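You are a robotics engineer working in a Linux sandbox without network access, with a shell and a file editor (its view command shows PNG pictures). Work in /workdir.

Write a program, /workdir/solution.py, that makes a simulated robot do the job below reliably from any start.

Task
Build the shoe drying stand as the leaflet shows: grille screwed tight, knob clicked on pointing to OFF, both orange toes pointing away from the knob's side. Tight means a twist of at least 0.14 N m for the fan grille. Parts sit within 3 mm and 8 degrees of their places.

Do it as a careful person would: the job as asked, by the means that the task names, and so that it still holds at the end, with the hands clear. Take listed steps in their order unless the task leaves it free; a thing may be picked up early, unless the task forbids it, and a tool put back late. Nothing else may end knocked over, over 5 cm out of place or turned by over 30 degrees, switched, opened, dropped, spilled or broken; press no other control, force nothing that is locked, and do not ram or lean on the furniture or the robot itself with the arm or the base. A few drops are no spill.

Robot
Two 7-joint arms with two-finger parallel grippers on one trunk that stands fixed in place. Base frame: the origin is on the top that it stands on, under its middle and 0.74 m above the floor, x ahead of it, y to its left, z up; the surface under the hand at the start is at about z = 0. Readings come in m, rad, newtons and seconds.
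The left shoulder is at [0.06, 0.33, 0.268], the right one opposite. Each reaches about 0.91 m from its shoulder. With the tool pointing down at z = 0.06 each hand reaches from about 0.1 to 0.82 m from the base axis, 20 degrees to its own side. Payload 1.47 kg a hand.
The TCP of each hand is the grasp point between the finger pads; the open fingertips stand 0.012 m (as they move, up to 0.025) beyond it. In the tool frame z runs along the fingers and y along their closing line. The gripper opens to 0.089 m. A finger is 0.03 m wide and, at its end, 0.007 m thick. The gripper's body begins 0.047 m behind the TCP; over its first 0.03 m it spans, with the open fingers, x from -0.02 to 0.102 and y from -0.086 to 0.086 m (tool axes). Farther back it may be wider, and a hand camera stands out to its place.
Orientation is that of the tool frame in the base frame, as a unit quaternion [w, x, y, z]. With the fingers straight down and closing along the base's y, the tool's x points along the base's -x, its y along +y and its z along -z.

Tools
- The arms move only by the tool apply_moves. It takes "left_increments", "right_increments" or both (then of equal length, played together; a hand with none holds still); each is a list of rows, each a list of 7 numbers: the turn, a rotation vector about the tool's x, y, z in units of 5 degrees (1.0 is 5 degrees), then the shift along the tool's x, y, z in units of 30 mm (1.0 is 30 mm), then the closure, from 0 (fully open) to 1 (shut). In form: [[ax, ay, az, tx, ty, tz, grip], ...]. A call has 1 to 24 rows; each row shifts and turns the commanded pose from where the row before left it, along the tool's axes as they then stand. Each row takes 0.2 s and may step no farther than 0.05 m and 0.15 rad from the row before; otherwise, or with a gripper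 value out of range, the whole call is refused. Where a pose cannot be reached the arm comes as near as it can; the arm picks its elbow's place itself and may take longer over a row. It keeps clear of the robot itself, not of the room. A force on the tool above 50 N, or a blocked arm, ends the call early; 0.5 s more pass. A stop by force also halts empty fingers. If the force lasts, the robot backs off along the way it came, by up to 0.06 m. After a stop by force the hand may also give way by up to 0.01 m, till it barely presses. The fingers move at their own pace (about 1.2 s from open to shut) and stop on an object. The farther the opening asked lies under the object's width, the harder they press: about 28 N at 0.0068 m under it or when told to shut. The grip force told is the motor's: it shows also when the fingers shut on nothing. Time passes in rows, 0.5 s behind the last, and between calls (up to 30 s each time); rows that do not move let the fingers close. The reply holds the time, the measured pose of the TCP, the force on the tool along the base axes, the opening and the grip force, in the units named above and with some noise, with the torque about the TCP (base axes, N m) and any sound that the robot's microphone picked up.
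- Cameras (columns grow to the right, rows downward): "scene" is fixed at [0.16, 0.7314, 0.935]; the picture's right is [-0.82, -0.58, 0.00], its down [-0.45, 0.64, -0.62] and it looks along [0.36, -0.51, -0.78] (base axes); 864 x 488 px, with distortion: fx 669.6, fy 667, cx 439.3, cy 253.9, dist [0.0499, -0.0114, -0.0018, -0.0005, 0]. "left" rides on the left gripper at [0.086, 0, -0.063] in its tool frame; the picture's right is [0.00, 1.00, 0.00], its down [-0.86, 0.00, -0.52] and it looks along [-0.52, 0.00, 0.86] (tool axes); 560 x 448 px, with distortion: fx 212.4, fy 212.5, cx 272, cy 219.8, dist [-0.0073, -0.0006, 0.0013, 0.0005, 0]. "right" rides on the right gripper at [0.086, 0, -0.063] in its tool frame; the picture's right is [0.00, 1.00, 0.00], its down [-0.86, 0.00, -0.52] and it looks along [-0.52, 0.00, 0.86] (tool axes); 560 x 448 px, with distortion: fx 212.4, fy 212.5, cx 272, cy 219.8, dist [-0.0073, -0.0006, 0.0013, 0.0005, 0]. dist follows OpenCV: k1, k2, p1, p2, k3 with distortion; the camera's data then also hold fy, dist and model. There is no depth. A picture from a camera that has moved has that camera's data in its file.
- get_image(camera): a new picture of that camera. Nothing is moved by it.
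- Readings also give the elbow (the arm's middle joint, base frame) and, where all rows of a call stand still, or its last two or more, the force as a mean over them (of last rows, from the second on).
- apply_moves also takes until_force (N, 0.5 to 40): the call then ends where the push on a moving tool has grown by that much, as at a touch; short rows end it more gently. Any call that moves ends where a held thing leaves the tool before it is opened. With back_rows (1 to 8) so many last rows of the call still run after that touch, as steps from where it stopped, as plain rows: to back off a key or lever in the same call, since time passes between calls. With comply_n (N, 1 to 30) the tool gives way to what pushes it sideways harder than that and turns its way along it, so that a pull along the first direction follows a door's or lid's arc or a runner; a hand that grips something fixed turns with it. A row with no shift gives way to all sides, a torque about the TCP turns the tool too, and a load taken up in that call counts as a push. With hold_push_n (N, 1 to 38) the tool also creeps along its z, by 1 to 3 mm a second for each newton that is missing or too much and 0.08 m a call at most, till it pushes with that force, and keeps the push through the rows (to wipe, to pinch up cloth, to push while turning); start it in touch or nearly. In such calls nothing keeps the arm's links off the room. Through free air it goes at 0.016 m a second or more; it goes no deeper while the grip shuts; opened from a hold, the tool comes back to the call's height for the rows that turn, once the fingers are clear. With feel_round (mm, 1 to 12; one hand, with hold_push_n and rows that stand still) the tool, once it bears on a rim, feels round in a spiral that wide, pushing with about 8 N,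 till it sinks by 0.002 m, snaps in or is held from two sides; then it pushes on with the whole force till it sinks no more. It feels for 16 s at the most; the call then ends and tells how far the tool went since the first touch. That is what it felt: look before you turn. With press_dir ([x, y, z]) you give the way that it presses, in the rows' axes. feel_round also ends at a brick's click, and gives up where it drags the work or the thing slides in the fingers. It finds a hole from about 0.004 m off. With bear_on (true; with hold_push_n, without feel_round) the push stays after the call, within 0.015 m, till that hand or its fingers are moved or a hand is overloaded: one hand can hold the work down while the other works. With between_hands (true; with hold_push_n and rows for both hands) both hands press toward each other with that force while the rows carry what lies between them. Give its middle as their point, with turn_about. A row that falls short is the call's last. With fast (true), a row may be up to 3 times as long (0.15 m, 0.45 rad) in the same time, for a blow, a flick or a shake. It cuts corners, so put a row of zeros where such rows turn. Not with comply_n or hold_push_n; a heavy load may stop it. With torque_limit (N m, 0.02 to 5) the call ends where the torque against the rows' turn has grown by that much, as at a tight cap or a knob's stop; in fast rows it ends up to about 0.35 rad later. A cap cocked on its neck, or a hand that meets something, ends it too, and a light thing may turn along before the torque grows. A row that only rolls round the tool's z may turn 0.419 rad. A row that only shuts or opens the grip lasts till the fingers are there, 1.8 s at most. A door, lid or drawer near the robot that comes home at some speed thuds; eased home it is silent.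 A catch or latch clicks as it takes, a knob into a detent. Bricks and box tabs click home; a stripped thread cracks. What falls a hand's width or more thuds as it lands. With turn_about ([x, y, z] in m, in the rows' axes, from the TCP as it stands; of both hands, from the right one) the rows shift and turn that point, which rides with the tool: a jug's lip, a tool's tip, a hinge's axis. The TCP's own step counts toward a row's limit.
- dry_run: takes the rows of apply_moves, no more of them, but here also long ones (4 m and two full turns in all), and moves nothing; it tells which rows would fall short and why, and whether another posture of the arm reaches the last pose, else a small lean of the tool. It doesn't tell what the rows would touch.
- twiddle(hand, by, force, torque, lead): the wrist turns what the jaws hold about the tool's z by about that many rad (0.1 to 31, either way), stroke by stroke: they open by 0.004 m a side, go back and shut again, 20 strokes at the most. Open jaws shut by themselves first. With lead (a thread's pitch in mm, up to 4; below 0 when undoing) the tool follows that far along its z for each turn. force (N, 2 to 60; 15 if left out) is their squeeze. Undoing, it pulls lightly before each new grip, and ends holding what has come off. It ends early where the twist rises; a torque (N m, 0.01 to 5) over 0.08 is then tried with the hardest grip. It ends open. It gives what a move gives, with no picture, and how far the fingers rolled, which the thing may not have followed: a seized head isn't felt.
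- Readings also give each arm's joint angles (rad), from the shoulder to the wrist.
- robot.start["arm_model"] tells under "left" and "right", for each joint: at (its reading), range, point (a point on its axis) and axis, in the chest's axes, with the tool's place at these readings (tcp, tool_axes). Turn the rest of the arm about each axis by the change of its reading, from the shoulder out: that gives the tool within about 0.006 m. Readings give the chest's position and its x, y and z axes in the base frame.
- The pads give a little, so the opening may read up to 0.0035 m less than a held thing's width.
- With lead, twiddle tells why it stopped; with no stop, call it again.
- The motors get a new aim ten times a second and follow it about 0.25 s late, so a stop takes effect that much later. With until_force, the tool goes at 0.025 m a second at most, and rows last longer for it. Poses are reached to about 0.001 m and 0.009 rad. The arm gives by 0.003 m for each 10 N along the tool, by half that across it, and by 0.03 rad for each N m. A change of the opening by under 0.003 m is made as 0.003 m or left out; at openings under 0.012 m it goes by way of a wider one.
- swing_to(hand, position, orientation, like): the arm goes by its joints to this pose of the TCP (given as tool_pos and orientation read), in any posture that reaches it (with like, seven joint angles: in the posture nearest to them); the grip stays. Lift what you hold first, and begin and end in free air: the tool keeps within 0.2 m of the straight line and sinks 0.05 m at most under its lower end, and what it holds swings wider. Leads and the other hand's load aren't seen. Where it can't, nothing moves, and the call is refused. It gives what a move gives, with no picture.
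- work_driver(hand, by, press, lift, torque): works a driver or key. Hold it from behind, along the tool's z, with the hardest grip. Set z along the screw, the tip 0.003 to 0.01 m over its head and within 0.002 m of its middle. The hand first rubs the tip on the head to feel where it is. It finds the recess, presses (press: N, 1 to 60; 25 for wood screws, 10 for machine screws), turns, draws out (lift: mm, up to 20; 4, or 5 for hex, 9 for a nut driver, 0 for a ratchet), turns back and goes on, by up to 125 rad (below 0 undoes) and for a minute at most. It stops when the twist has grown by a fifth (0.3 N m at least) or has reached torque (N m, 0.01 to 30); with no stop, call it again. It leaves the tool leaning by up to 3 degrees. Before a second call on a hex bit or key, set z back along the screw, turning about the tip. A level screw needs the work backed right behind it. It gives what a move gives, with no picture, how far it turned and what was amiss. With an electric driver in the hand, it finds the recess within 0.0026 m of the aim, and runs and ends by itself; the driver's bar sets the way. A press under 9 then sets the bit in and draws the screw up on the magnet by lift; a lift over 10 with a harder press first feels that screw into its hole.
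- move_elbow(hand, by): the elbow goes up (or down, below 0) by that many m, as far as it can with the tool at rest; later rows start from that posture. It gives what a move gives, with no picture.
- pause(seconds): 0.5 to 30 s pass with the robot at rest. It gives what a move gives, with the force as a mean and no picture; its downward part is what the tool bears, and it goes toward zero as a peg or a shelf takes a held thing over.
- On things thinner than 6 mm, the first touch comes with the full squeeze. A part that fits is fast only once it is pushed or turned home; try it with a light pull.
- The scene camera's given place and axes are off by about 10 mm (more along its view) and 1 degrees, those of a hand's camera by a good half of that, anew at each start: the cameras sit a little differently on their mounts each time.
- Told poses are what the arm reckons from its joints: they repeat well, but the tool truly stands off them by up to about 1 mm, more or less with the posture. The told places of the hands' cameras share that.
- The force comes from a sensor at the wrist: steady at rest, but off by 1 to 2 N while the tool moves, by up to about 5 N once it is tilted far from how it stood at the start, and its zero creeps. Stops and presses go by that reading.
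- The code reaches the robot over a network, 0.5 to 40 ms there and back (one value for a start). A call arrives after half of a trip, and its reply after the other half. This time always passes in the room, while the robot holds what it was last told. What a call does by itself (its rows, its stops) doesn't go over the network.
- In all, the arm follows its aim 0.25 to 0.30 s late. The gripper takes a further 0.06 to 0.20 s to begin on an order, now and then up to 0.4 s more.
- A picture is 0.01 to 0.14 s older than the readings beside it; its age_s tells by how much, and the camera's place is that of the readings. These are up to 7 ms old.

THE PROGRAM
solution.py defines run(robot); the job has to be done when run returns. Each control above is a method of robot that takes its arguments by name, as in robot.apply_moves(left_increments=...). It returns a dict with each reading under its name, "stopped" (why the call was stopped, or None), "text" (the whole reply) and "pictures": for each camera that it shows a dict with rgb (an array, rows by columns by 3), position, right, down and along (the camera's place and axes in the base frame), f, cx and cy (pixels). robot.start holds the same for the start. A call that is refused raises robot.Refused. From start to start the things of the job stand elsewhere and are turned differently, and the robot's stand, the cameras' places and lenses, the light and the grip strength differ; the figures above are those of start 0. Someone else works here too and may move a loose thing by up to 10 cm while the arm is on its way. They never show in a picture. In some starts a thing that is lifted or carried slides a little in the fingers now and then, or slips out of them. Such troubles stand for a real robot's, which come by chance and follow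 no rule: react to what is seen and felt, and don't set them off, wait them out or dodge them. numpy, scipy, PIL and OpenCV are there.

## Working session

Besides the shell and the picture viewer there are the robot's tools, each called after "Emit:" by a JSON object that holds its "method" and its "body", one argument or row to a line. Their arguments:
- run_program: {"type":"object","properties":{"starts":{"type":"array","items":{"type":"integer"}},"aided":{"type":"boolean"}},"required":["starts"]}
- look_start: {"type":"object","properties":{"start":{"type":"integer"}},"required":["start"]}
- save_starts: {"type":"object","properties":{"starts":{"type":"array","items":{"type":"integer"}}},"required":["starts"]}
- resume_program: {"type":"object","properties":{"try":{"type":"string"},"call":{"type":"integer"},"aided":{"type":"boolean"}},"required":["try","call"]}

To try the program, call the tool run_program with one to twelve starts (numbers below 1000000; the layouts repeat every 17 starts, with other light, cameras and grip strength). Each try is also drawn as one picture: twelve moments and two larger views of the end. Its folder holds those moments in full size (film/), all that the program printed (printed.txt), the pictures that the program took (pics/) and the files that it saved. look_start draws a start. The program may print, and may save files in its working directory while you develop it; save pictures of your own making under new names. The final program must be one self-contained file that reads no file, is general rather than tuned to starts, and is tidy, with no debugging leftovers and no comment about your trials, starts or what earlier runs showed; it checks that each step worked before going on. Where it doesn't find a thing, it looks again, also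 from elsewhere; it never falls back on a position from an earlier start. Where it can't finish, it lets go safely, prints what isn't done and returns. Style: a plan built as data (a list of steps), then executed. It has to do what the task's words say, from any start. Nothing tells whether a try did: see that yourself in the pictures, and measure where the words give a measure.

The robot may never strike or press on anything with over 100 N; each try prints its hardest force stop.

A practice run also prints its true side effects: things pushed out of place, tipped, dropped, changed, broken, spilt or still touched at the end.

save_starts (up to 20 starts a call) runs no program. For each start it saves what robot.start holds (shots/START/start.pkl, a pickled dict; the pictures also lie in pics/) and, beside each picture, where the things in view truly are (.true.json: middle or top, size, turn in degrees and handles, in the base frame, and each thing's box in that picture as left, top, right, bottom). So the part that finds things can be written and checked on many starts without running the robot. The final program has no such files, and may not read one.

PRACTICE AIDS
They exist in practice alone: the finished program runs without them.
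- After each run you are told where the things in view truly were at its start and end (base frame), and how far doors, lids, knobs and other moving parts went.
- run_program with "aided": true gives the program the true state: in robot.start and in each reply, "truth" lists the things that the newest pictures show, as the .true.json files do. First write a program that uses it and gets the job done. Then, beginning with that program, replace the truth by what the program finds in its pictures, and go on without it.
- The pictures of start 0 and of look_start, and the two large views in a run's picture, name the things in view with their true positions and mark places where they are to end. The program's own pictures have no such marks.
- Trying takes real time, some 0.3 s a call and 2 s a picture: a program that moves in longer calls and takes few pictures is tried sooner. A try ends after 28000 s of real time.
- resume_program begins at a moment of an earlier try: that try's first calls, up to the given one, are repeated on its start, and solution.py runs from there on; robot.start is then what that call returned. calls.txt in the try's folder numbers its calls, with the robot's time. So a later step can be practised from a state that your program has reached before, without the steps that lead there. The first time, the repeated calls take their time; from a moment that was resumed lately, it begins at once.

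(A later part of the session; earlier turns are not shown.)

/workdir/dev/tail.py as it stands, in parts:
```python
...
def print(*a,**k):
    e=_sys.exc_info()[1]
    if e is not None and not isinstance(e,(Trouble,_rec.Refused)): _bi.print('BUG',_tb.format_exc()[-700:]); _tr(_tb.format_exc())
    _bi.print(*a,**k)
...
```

Emit:
{"method": "run_program", "body": {
  "starts": [103,104,105,106,193]
}}

```text
start 103: the program ran to its end; ended at 808 s after 491 calls; force stops 0; side effects: none; picture: runs/073_start103/film.png
truly, at the start (base frame, m): drying stand base middle [0.564, -0.054, 0.039], turned -91.0 degrees; long air duct middle [0.597, 0.277, 0.048], turned -13.0 degrees; long air duct middle [0.329, -0.096, 0.048], turned 147.0 degrees; long air duct middle [0.607, 0.366, 0.048], turned -63.0 degrees; long air duct middle [0.613, -0.374, 0.048], turned 39.0 degrees; short air duct middle [0.52, 0.186, 0.036], turned -15.0 degrees; shoe nozzle middle [0.383, 0.008, 0.029], turned 1.0 degrees; glove paddle middle [0.507, 0.296, 0.04], turned -89.0 degrees; short air duct middle [0.431, -0.462, 0.036], turned -151.0 degrees; shoe nozzle middle [0.39, -0.25, 0.029], turned -86.0 degrees; glove paddle middle [0.654, -0.284, 0.04], turned 70.0 degrees; fan wheel middle [0.756, -0.114, 0.017], turned 122.0 degrees; odor filter middle [0.621, 0.184, 0.023], turned 147.0 degrees; fan grille middle [0.406, 0.266, 0.011], turned 110.0 degrees; timer knob middle [0.501, -0.356, 0.009], turned 128.0 degrees
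truly, at the end (base frame, m): drying stand base middle [0.564, -0.054, 0.039], turned -92.0 degrees; long air duct middle [0.612, 0.007, 0.1], turned -2.0 degrees; long air duct middle [0.52, -0.183, 0.1], turned 88.0 degrees; long air duct middle [0.528, 0.078, 0.1], turned -91.0 degrees; long air duct middle [0.608, -0.117, 0.1], turned -2.0 degrees; short air duct middle [0.612, 0.008, 0.168], turned -2.0 degrees; shoe nozzle middle [0.626, 0.007, 0.216], turned -93.0 degrees; glove paddle middle [0.527, 0.078, 0.172], turned -91.0 degrees; short air duct middle [0.608, -0.118, 0.168], turned -92.0 degrees; shoe nozzle middle [0.621, -0.118, 0.216], turned -92.0 degrees; glove paddle middle [0.52, -0.182, 0.172], turned 88.0 degrees; fan wheel middle [0.532, -0.053, 0.069], turned 159.0 degrees; odor filter middle [0.53, 0.019, 0.075], turned 88.0 degrees; fan grille middle [0.532, -0.053, 0.082], turned 11.0 degrees; timer knob middle [0.517, -0.122, 0.061], turned -90.0 degrees
The stand is built.

start 104: the program ran to its end; ended at 801 s after 493 calls; force stops 0; side effects: none; picture: runs/073_start104/film.png
truly, at the start (base frame, m): drying stand base middle [0.606, -0.025, 0.039], turned -88.0 degrees; long air duct middle [0.565, 0.358, 0.048], turned 48.0 degrees; long air duct middle [0.778, -0.128, 0.048], turned -165.0 degrees; long air duct middle [0.337, 0.296, 0.048], turned 44.0 degrees; long air duct middle [0.642, -0.24, 0.048], turned -127.0 degrees; short air duct middle [0.728, 0.25, 0.036], turned -154.0 degrees; shoe nozzle middle [0.615, 0.244, 0.029], turned -100.0 degrees; glove paddle middle [0.389, 0.148, 0.04], turned 16.0 degrees; short air duct middle [0.703, -0.413, 0.036], turned -41.0 degrees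; shoe nozzle middle [0.563, -0.267, 0.029], turned -166.0 degrees; glove paddle middle [0.36, -0.326, 0.04], turned 77.0 degrees; fan wheel middle [0.442, 0.069, 0.017], turned -108.0 degrees; odor filter middle [0.626, -0.339, 0.023], turned -105.0 degrees; fan grille middle [0.288, -0.074, 0.011], turned 149.0 degrees; timer knob middle [0.47, -0.05, 0.009], turned 98.0 degrees
truly, at the end (base frame, m): drying stand base middle [0.585, -0.029, 0.039], turned -89.0 degrees; long air duct middle [0.543, 0.101, 0.1], turned 91.0 degrees; long air duct middle [0.546, -0.159, 0.1], turned -180.0 degrees; long air duct middle [0.629, 0.034, 0.1], turned 91.0 degrees; short air duct middle [0.629, 0.034, 0.168], turned -90.0 degrees; shoe nozzle middle [0.643, 0.035, 0.216], turned -90.0 degrees; glove paddle middle [0.542, 0.101, 0.172], turned -89.0 degrees; shoe nozzle middle [0.645, -0.091, 0.216], turned -89.0 degrees; glove paddle middle [0.546, -0.16, 0.172], turned 90.0 degrees; fan wheel middle [0.552, -0.029, 0.069], turned -100.0 degrees; odor filter middle [0.548, 0.043, 0.075], turned -89.0 degrees; fan grille middle [0.553, -0.029, 0.082], turned 159.0 degrees; timer knob middle [0.54, -0.099, 0.061], turned -92.0 degrees
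The stand is built.

start 105: the program ran to its end; ended at 829 s after 481 calls; force stops 0; side effects: none; picture: runs/073_start105/film.png
truly, at the start (base frame, m): drying stand base middle [0.49, 0.05, 0.039], turned -90.0 degrees; long air duct middle [0.66, -0.021, 0.048], turned -147.0 degrees; long air duct middle [0.471, -0.164, 0.048], turned -87.0 degrees; long air duct middle [0.351, 0.2, 0.048], turned 124.0 degrees; long air duct middle [0.346, -0.033, 0.048], turned 80.0 degrees; short air duct middle [0.305, 0.325, 0.036], turned -13.0 degrees; shoe nozzle middle [0.222, 0.135, 0.029], turned -157.0 degrees; glove paddle middle [0.551, 0.44, 0.04], turned -171.0 degrees; short air duct middle [0.467, -0.25, 0.036], turned 173.0 degrees; shoe nozzle middle [0.72, -0.14, 0.029], turned -26.0 degrees; glove paddle middle [0.617, -0.131, 0.04], turned -151.0 degrees; fan wheel middle [0.326, 0.397, 0.017], turned -64.0 degrees; odor filter middle [0.256, -0.195, 0.023], turned 58.0 degrees; fan grille middle [0.445, 0.356, 0.011], turned 115.0 degrees; timer knob middle [0.324, -0.307, 0.009], turned 16.0 degrees; leaflet middle [0.782, 0.354, 0.133], turned -98.0 degrees
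truly, at the end (base frame, m): drying stand base middle [0.49, 0.05, 0.039], turned -91.0 degrees; long air duct middle [0.535, -0.013, 0.1], turned 179.0 degrees; long air duct middle [0.536, 0.112, 0.1], turned 0.0 degrees; long air duct middle [0.45, 0.18, 0.1], turned 89.0 degrees; long air duct middle [0.448, -0.08, 0.1], turned 0.0 degrees; short air duct middle [0.536, 0.112, 0.168], turned 0.0 degrees; shoe nozzle middle [0.549, 0.112, 0.216], turned -90.0 degrees; glove paddle middle [0.448, -0.079, 0.172], turned 90.0 degrees; short air duct middle [0.535, -0.013, 0.168], turned 179.0 degrees; shoe nozzle middle [0.549, -0.014, 0.216], turned -90.0 degrees; glove paddle middle [0.45, 0.18, 0.172], turned -91.0 degrees; fan wheel middle [0.457, 0.05, 0.069], turned -144.0 degrees; odor filter middle [0.454, 0.122, 0.076], turned 89.0 degrees; fan grille middle [0.458, 0.05, 0.082], turned 74.0 degrees; timer knob middle [0.444, -0.02, 0.061], turned -87.0 degrees
The stand is built.

start 106: the program ran to its end; ended at 898 s after 554 calls; force stops 0; side effects: none; picture: runs/073_start106/film.png
truly, at the start (base frame, m): drying stand base middle [0.748, -0.189, 0.039], turned -132.0 degrees; long air duct middle [0.319, 0.074, 0.048], turned -1.0 degrees; long air duct middle [0.5, 0.046, 0.048], turned 155.0 degrees; long air duct middle [0.507, 0.223, 0.048], turned -5.0 degrees; long air duct middle [0.423, -0.169, 0.048], turned 132.0 degrees; short air duct middle [0.443, 0.096, 0.036], turned -177.0 degrees; shoe nozzle middle [0.54, 0.363, 0.029], turned -93.0 degrees; glove paddle middle [0.701, 0.189, 0.04], turned -128.0 degrees; short air duct middle [0.466, -0.361, 0.036], turned 124.0 degrees; shoe nozzle middle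 [0.516, -0.025, 0.029], turned 119.0 degrees; glove paddle middle [0.502, -0.178, 0.04], turned 5.0 degrees; fan wheel middle [0.356, -0.053, 0.017], turned 5.0 degrees; odor filter middle [0.42, -0.293, 0.023], turned -125.0 degrees; fan grille middle [0.324, -0.14, 0.011], turned 107.0 degrees; timer knob middle [0.464, 0.152, 0.009], turned 52.0 degrees
truly, at the end (base frame, m): drying stand base middle [0.606, -0.184, 0.039], turned -121.0 degrees; long air duct middle [0.613, -0.261, 0.1], turned -122.0 degrees; long air duct middle [0.639, -0.052, 0.1], turned 149.0 degrees; long air duct middle [0.677, -0.155, 0.1], turned -121.0 degrees; long air duct middle [0.504, -0.274, 0.1], turned 58.0 degrees; short air duct middle [0.612, -0.261, 0.168], turned 59.0 degrees; shoe nozzle middle [0.689, -0.162, 0.216], turned -122.0 degrees; glove paddle middle [0.639, -0.053, 0.172], turned -122.0 degrees; short air duct middle [0.677, -0.155, 0.168], turned -122.0 degrees; shoe nozzle middle [0.624, -0.269, 0.216], turned -121.0 degrees; glove paddle middle [0.504, -0.274, 0.172], turned 58.0 degrees; odor filter middle [0.612, -0.104, 0.076], turned -121.0 degrees; fan grille middle [0.579, -0.167, 0.082], turned 28.0 degrees; timer knob middle [0.531, -0.22, 0.061], turned -122.0 degrees
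Trouble at 'put the fan wheel on its pin': the fan wheel is not where it was
The stand is built.

start 193: the program ran to its end; ended at 1061 s after 626 calls; force stops 0; side effects: none; picture: runs/073_start193/film.png
truly, at the start (base frame, m): drying stand base middle [0.612, 0.025, 0.039], turned -93.0 degrees; long air duct middle [0.504, 0.296, 0.048], turned 66.0 degrees; long air duct middle [0.779, -0.304, 0.048], turned 145.0 degrees; long air duct middle [0.356, 0.315, 0.048], turned 51.0 degrees; long air duct middle [0.859, -0.156, 0.048], turned -134.0 degrees; short air duct middle [0.453, 0.364, 0.036], turned 159.0 degrees; shoe nozzle middle [0.476, 0.153, 0.029], turned 21.0 degrees; glove paddle middle [0.655, 0.343, 0.04], turned 175.0 degrees; short air duct middle [0.807, -0.033, 0.036], turned 153.0 degrees; shoe nozzle middle [0.409, -0.225, 0.029], turned -82.0 degrees; glove paddle middle [0.683, -0.198, 0.04], turned -154.0 degrees; fan wheel middle [0.759, 0.142, 0.017], turned 41.0 degrees; odor filter middle [0.59, -0.288, 0.023], turned 122.0 degrees; fan grille middle [0.405, 0.03, 0.011], turned 74.0 degrees; timer knob middle [0.414, -0.09, 0.009], turned 171.0 degrees
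truly, at the end (base frame, m): drying stand base middle [0.591, 0.019, 0.039], turned -92.0 degrees; long air duct middle [0.555, 0.151, 0.1], turned 88.0 degrees; long air duct middle [0.635, -0.044, 0.1], turned 178.0 degrees; long air duct middle [0.639, 0.08, 0.1], turned 88.0 degrees; long air duct middle [0.547, -0.11, 0.1], turned 178.0 degrees; short air duct middle [0.639, 0.08, 0.168], turned 179.0 degrees; shoe nozzle middle [0.653, 0.08, 0.216], turned -91.0 degrees; glove paddle middle [0.555, 0.151, 0.172], turned 88.0 degrees; short air duct middle [0.636, -0.044, 0.168], turned -2.0 degrees; shoe nozzle middle [0.65, -0.045, 0.216], turned -92.0 degrees; glove paddle middle [0.546, -0.11, 0.172], turned -92.0 degrees; fan wheel middle [0.559, 0.02, 0.069], turned 38.0 degrees; odor filter middle [0.558, 0.092, 0.075], turned 88.0 degrees; fan grille middle [0.559, 0.02, 0.082], turned 122.0 degrees; timer knob middle [0.544, -0.049, 0.061], turned -92.0 degrees
Trouble at 'set the knob on its shaft': the knob is not where it was
The stand is built.
```

```bash
cd /workdir && python3 dev/measure.py <<'E'
103: 564 -54 39 -92, 612 7 100 -2, 520 -183 100 88, 528 78 100 -91, 608 -117 100 -2, 612 8 168 -2, 626 7 216 -93, 527 78 172 -91, 608 -118 168 -92, 621 -118 216 -92, 520 -182 172 88, 532 -53 69 159, 530 19 75 88, 532 -53 82 11, 517 -122 61 -90
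104: 585 -29 39 -89, 543 101 100 91, 546 -159 100 -180, 629 34 100 91, 0 0 0 0, 629 34 168 -90, 643 35 216 -90, 542 101 172 -89, 0 0 0 0, 645 -91 216 -89, 546 -160 172 90, 552 -29 69 -100, 548 43 75 -89, 553 -29 82 159, 540 -99 61 -92
105: 490 50 39 -91, 535 -13 100 179, 536 112 100 0, 450 180 100 89, 448 -80 100 0, 536 112 168 0, 549 112 216 -90, 448 -79 172 90, 535 -13 168 179, 549 -14 216 -90, 450 180 172 -91, 457 50 69 -144, 454 122 76 89, 458 50 82 74, 444 -20 61 -87
106: 606 -184 39 -121, 613 -261 100 -122, 639 -52 100 149, 677 -155 100 -121, 504 -274 100 58, 612 -261 168 59, 689 -162 216 -122, 639 -53 172 -122, 677 -155 168 -122, 624 -269 216 -121, 504 -274 172 58, 0 0 0 0, 612 -104 76 -121, 579 -167 82 28, 531 -220 61 -122
193: 591 19 39 -92, 555 151 100 88, 635 -44 100 178, 639 80 100 88, 547 -110 100 178, 639 80 168 179, 653 80 216 -91, 555 151 172 88, 636 -44 168 -2, 650 -45 216 -92, 546 -110 172 -92, 559 20 69 38, 558 92 75 88, 559 20 82 122, 544 -49 61 -92
E
for s in 104 106; do echo == $s; ls runs/073_start$s; tail -25 runs/073_start$s/calls.txt | cut -c1-150; ls runs/073_start$s/pics | tail -8; done; ls runs/072_start98; grep -rl "truly" runs/072_start98 | head
```

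```text
103 seats 14 worst 1.4 mm 2 deg
104 seats 12 worst 1.3 mm 3 deg
105 seats 14 worst 1.5 mm 4 deg
106 seats 13 worst 1.4 mm 1 deg
193 seats 14 worst 1.3 mm 1 deg
== 104
calls.txt
film
film.png
pics
printed.txt
solution.py
469 759.9 s apply_moves
470 760.2 s get_image
471 762.9 s apply_moves
472 764.2 s apply_moves
473 767.0 s apply_moves
474 768.9 s apply_moves
475 770.5 s apply_moves
476 771.6 s apply_moves
477 772.8 s apply_moves
478 773.0 s get_image
479 773.9 s apply_moves
480 776.7 s apply_moves
481 777.0 s get_image
482 780.1 s apply_moves
483 780.4 s get_image
484 783.5 s apply_moves
485 783.8 s get_image
486 787.0 s apply_moves
487 787.2 s get_image
488 789.8 s apply_moves
489 794.5 s apply_moves
490 795.3 s apply_moves
491 797.8 s apply_moves
492 798.5 s apply_moves
493 800.9 s apply_moves
529_right.json
529_right.png
531_right.json
531_right.png
533_right.json
533_right.png
535_right.json
535_right.png
== 106
calls.txt
film
film.png
pics
printed.txt
solution.py
530 856.5 s apply_moves
531 856.8 s get_image
532 858.6 s apply_moves
533 860.0 s apply_moves
534 862.8 s apply_moves
535 864.7 s apply_moves
536 866.5 s apply_moves
537 867.7 s apply_moves
538 869.0 s apply_moves
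539 869.2 s get_image
540 870.5 s apply_moves
541 873.7 s apply_moves
542 874.0 s get_image
543 877.2 s apply_moves
544 877.4 s get_image
545 880.7 s apply_moves
546 881.0 s get_image
547 884.2 s apply_moves
548 884.4 s get_image
549 886.8 s apply_moves
550 890.8 s apply_moves
551 891.7 s apply_moves
552 894.9 s apply_moves
553 895.9 s apply_moves
554 898.4 s apply_moves
592_right.json
592_right.png
594_right.json
594_right.png
596_right.json
596_right.png
598_right.json
598_right.png
calls.txt
film
film.png
pics
printed.txt
solution.py
```

View /workdir/runs/073_start104/film.png

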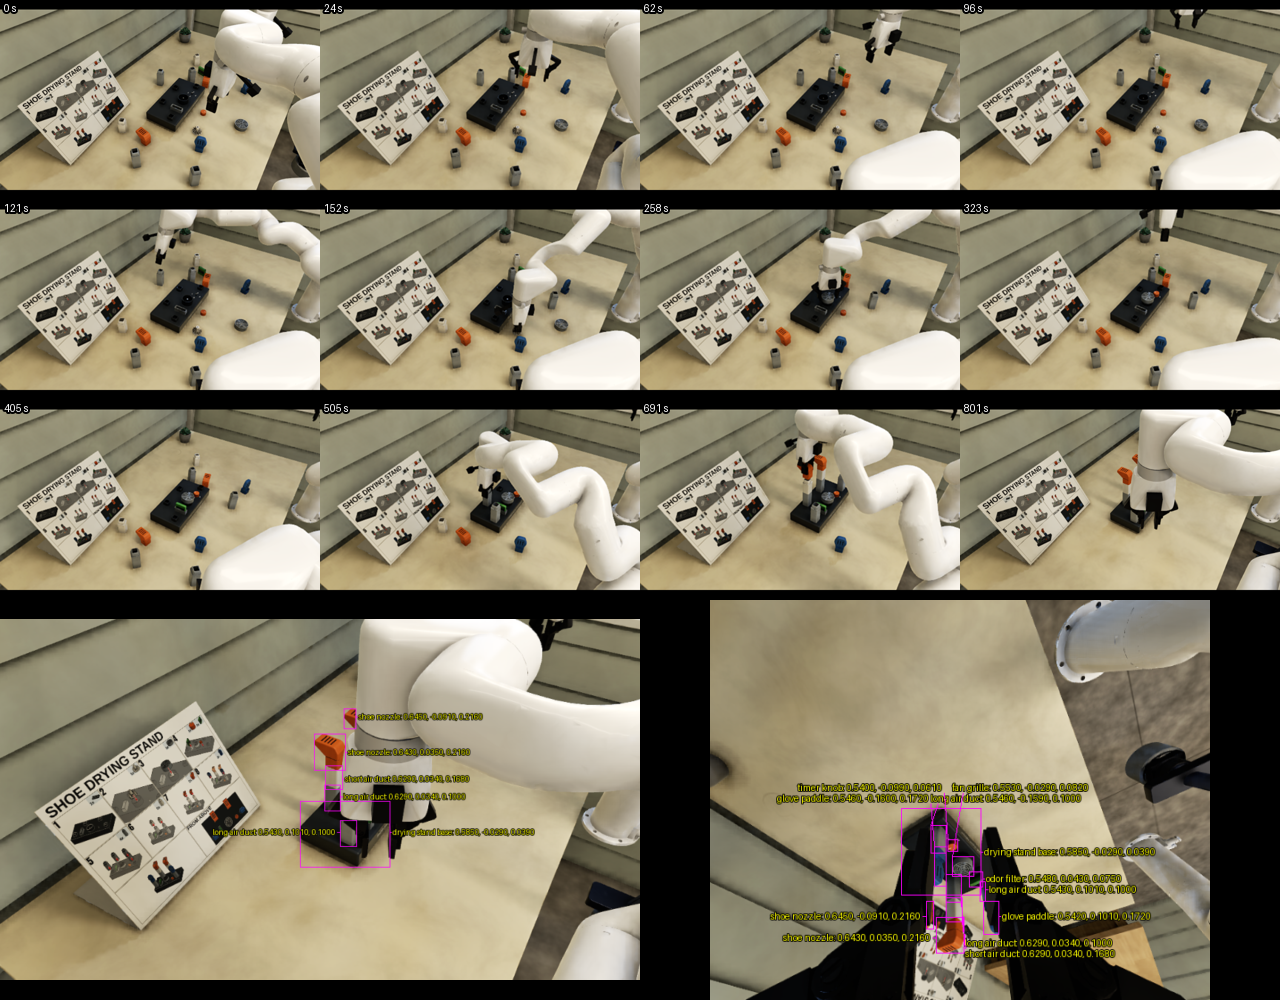

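View /workdir/runs/073_start106/film.png

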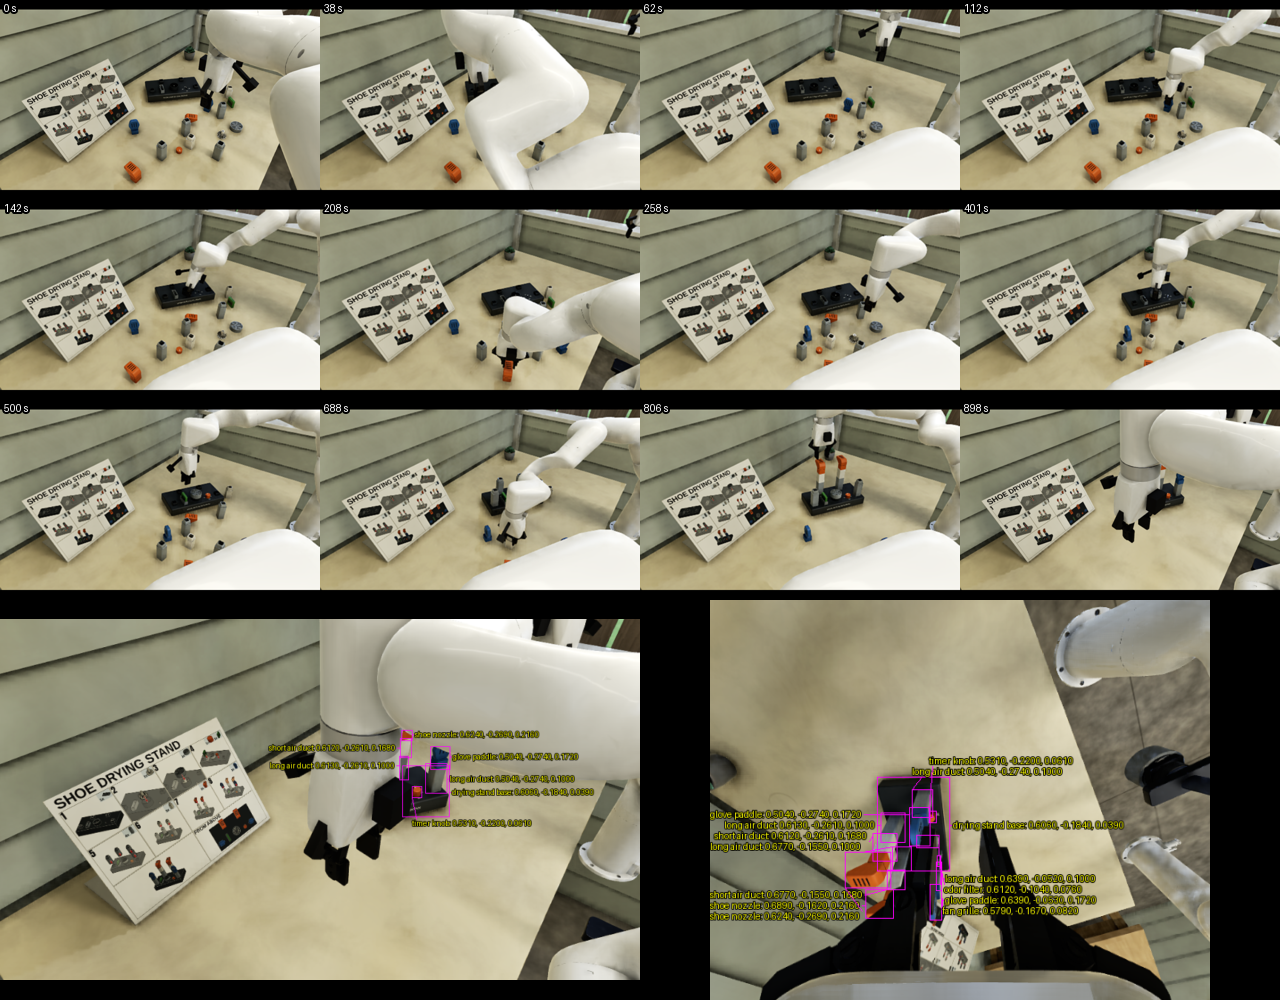

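```bash
cd /workdir && cmp solution.py dev/final_070.py && printf 'def run(robot):\n    robot.pause(seconds=0.5)\n' > solution.py && cat solution.py
```

```text
def run(robot):
    robot.pause(seconds=0.5)
```

Emit:
{"method": "resume_program", "body": {
  "try": "073_start106",
  "call": 546
}}

```text
start 106: the program ran to its end; ended at 882 s after 1 calls; force stops 0; side effects: none; picture: runs/074_start106/film.png
truly, at the start (base frame, m): drying stand base middle [0.748, -0.189, 0.039], turned -132.0 degrees; long air duct middle [0.319, 0.074, 0.048], turned -1.0 degrees; long air duct middle [0.5, 0.046, 0.048], turned 155.0 degrees; long air duct middle [0.507, 0.223, 0.048], turned -5.0 degrees; long air duct middle [0.423, -0.169, 0.048], turned 132.0 degrees; short air duct middle [0.443, 0.096, 0.036], turned -177.0 degrees; shoe nozzle middle [0.54, 0.363, 0.029], turned -93.0 degrees; glove paddle middle [0.701, 0.189, 0.04], turned -128.0 degrees; short air duct middle [0.466, -0.361, 0.036], turned 124.0 degrees; shoe nozzle middle [0.516, -0.025, 0.029], turned 119.0 degrees; glove paddle middle [0.502, -0.178, 0.04], turned 5.0 degrees; fan wheel middle [0.356, -0.053, 0.017], turned 5.0 degrees; odor filter middle [0.42, -0.293, 0.023], turned -125.0 degrees; fan grille middle [0.324, -0.14, 0.011], turned 107.0 degrees; timer knob middle [0.464, 0.152, 0.009], turned 52.0 degrees
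truly, at the end (base frame, m): drying stand base middle [0.606, -0.184, 0.039], turned -121.0 degrees; long air duct middle [0.613, -0.261, 0.1], turned -122.0 degrees; long air duct middle [0.639, -0.052, 0.1], turned 149.0 degrees; long air duct middle [0.677, -0.155, 0.1], turned -121.0 degrees; long air duct middle [0.504, -0.274, 0.1], turned 58.0 degrees; short air duct middle [0.612, -0.261, 0.168], turned 59.0 degrees; shoe nozzle middle [0.689, -0.162, 0.216], turned -122.0 degrees; glove paddle middle [0.639, -0.053, 0.172], turned -122.0 degrees; short air duct middle [0.677, -0.155, 0.168], turned -122.0 degrees; shoe nozzle middle [0.624, -0.269, 0.216], turned -121.0 degrees; glove paddle middle [0.504, -0.274, 0.172], turned 58.0 degrees; fan wheel middle [0.578, -0.168, 0.069], turned 62.0 degrees; odor filter middle [0.612, -0.104, 0.076], turned -121.0 degrees; fan grille middle [0.579, -0.167, 0.082], turned 28.0 degrees; timer knob middle [0.531, -0.22, 0.061], turned -122.0 degrees
```

Emit:
{"method": "resume_program", "body": {
  "try": "073_start104",
  "call": 485
}}

```text
start 104: the program ran to its end; ended at 785 s after 1 calls; force stops 0; side effects: none; picture: runs/075_start104/film.png
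truly, at the start (base frame, m): drying stand base middle [0.606, -0.025, 0.039], turned -88.0 degrees; long air duct middle [0.565, 0.358, 0.048], turned 48.0 degrees; long air duct middle [0.778, -0.128, 0.048], turned -165.0 degrees; long air duct middle [0.337, 0.296, 0.048], turned 44.0 degrees; long air duct middle [0.642, -0.24, 0.048], turned -127.0 degrees; short air duct middle [0.728, 0.25, 0.036], turned -154.0 degrees; shoe nozzle middle [0.615, 0.244, 0.029], turned -100.0 degrees; glove paddle middle [0.389, 0.148, 0.04], turned 16.0 degrees; short air duct middle [0.703, -0.413, 0.036], turned -41.0 degrees; shoe nozzle middle [0.563, -0.267, 0.029], turned -166.0 degrees; glove paddle middle [0.36, -0.326, 0.04], turned 77.0 degrees; fan wheel middle [0.442, 0.069, 0.017], turned -108.0 degrees; odor filter middle [0.626, -0.339, 0.023], turned -105.0 degrees; fan grille middle [0.288, -0.074, 0.011], turned 149.0 degrees; timer knob middle [0.47, -0.05, 0.009], turned 98.0 degrees
truly, at the end (base frame, m): drying stand base middle [0.585, -0.029, 0.039], turned -89.0 degrees; long air duct middle [0.543, 0.101, 0.1], turned 91.0 degrees; long air duct middle [0.546, -0.159, 0.1], turned -180.0 degrees; long air duct middle [0.629, 0.034, 0.1], turned 91.0 degrees; long air duct middle [0.631, -0.09, 0.1], turned -179.0 degrees; short air duct middle [0.629, 0.034, 0.168], turned -90.0 degrees; shoe nozzle middle [0.643, 0.035, 0.216], turned -90.0 degrees; glove paddle middle [0.542, 0.101, 0.172], turned -89.0 degrees; short air duct middle [0.631, -0.091, 0.168], turned 1.0 degrees; shoe nozzle middle [0.645, -0.091, 0.216], turned -89.0 degrees; glove paddle middle [0.546, -0.16, 0.172], turned 90.0 degrees; fan wheel middle [0.552, -0.029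, 0.069], turned -100.0 degrees; odor filter middle [0.548, 0.043, 0.075], turned -89.0 degrees; fan grille middle [0.553, -0.029, 0.082], turned 159.0 degrees; timer knob middle [0.54, -0.099, 0.061], turned -92.0 degrees
```

```bash
cd /workdir && cp dev/final_070.py solution.py && md5sum solution.py && for d in runs/070_* runs/072_* runs/073_*; do cmp -s solution.py $d/solution.py && echo "$d same: $(grep -c Trouble $d/printed.txt) troubles" || echo "$d DIFFERS"; done; python3 -c "import ast;ast.parse(open('solution.py').read());print('parses')"; grep -h Trouble runs/070_*/printed.txt runs/072_*/printed.txt runs/073_*/printed.txt; python3 dev/measure.py <<'E'
104: 585 -29 39 -89, 543 101 100 91, 546 -159 100 -180, 629 34 100 91, 631 -90 100 -179, 629 34 168 -90, 643 35 216 -90, 542 101 172 -89, 631 -91 168 1, 645 -91 216 -89, 546 -160 172 90, 552 -29 69 -100, 548 43 75 -89, 553 -29 82 159, 540 -99 61 -92
106: 606 -184 39 -121, 613 -261 100 -122, 639 -52 100 149, 677 -155 100 -121, 504 -274 100 58, 612 -261 168 59, 689 -162 216 -122, 639 -53 172 -122, 677 -155 168 -122, 624 -269 216 -121, 504 -274 172 58, 578 -168 69 62, 612 -104 76 -121, 579 -167 82 28, 531 -220 61 -122
E
```

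```text
15368b100a92c8254a50ae2b4ac1ea0e  solution.py
runs/070_start92 same: 3 troubles
runs/070_start93 same: 0 troubles
runs/070_start94 same: 0 troubles
runs/070_start95 same: 0 troubles
runs/070_start96 same: 3 troubles
runs/070_start97 same: 2 troubles
runs/072_start100 same: 0 troubles
runs/072_start101 same: 1 troubles
runs/072_start102 same: 0 troubles
runs/072_start107 same: 0 troubles
runs/072_start98 same: 1 troubles
runs/072_start99 same: 0 troubles
runs/073_start103 same: 0 troubles
runs/073_start104 same: 0 troubles
runs/073_start105 same: 0 troubles
runs/073_start106 same: 1 troubles
runs/073_start193 same: 1 troubles
parses
Trouble at 'put the long ducts on the base': the left arm stopped in row 5 (left hand): the held thing left the tool
Trouble at 'put the short ducts on the rear long ducts': the right arm stopped in row 4 (right hand): the held thing left the tool
Trouble at 'put the nozzles on the short ducts, toes away from the knob's side': the nozzle is not where it was
Trouble at 'lay out the parts that are hard to get at': the left arm stopped in row 5 (left hand): the held thing left the tool
Trouble at 'put the nozzles on the short ducts, toes away from the knob's side': the left arm stopped in row 6 (left hand): the held thing left the tool
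Trouble at 'put the paddles on the front long ducts': the left arm stopped in row 16 (left hand): the held thing left the tool
Trouble at 'put the nozzles on the short ducts, toes away from the knob's side': the right arm stopped in row 3 (right hand): the held thing left the tool
Trouble at 'put the paddles on the front long ducts': the right arm stopped in row 4 (right hand): the held thing left the tool
Trouble at 'put the paddles on the front long ducts': the right arm stopped in row 4 (right hand): the held thing left the tool
Trouble at 'put the fan wheel on its pin': the base is not where it was
Trouble at 'put the fan wheel on its pin': the fan wheel is not where it was
Trouble at 'set the knob on its shaft': the knob is not where it was
104 seats 14 worst 1.3 mm 3 deg
106 seats 14 worst 1.3 mm 1 deg
```

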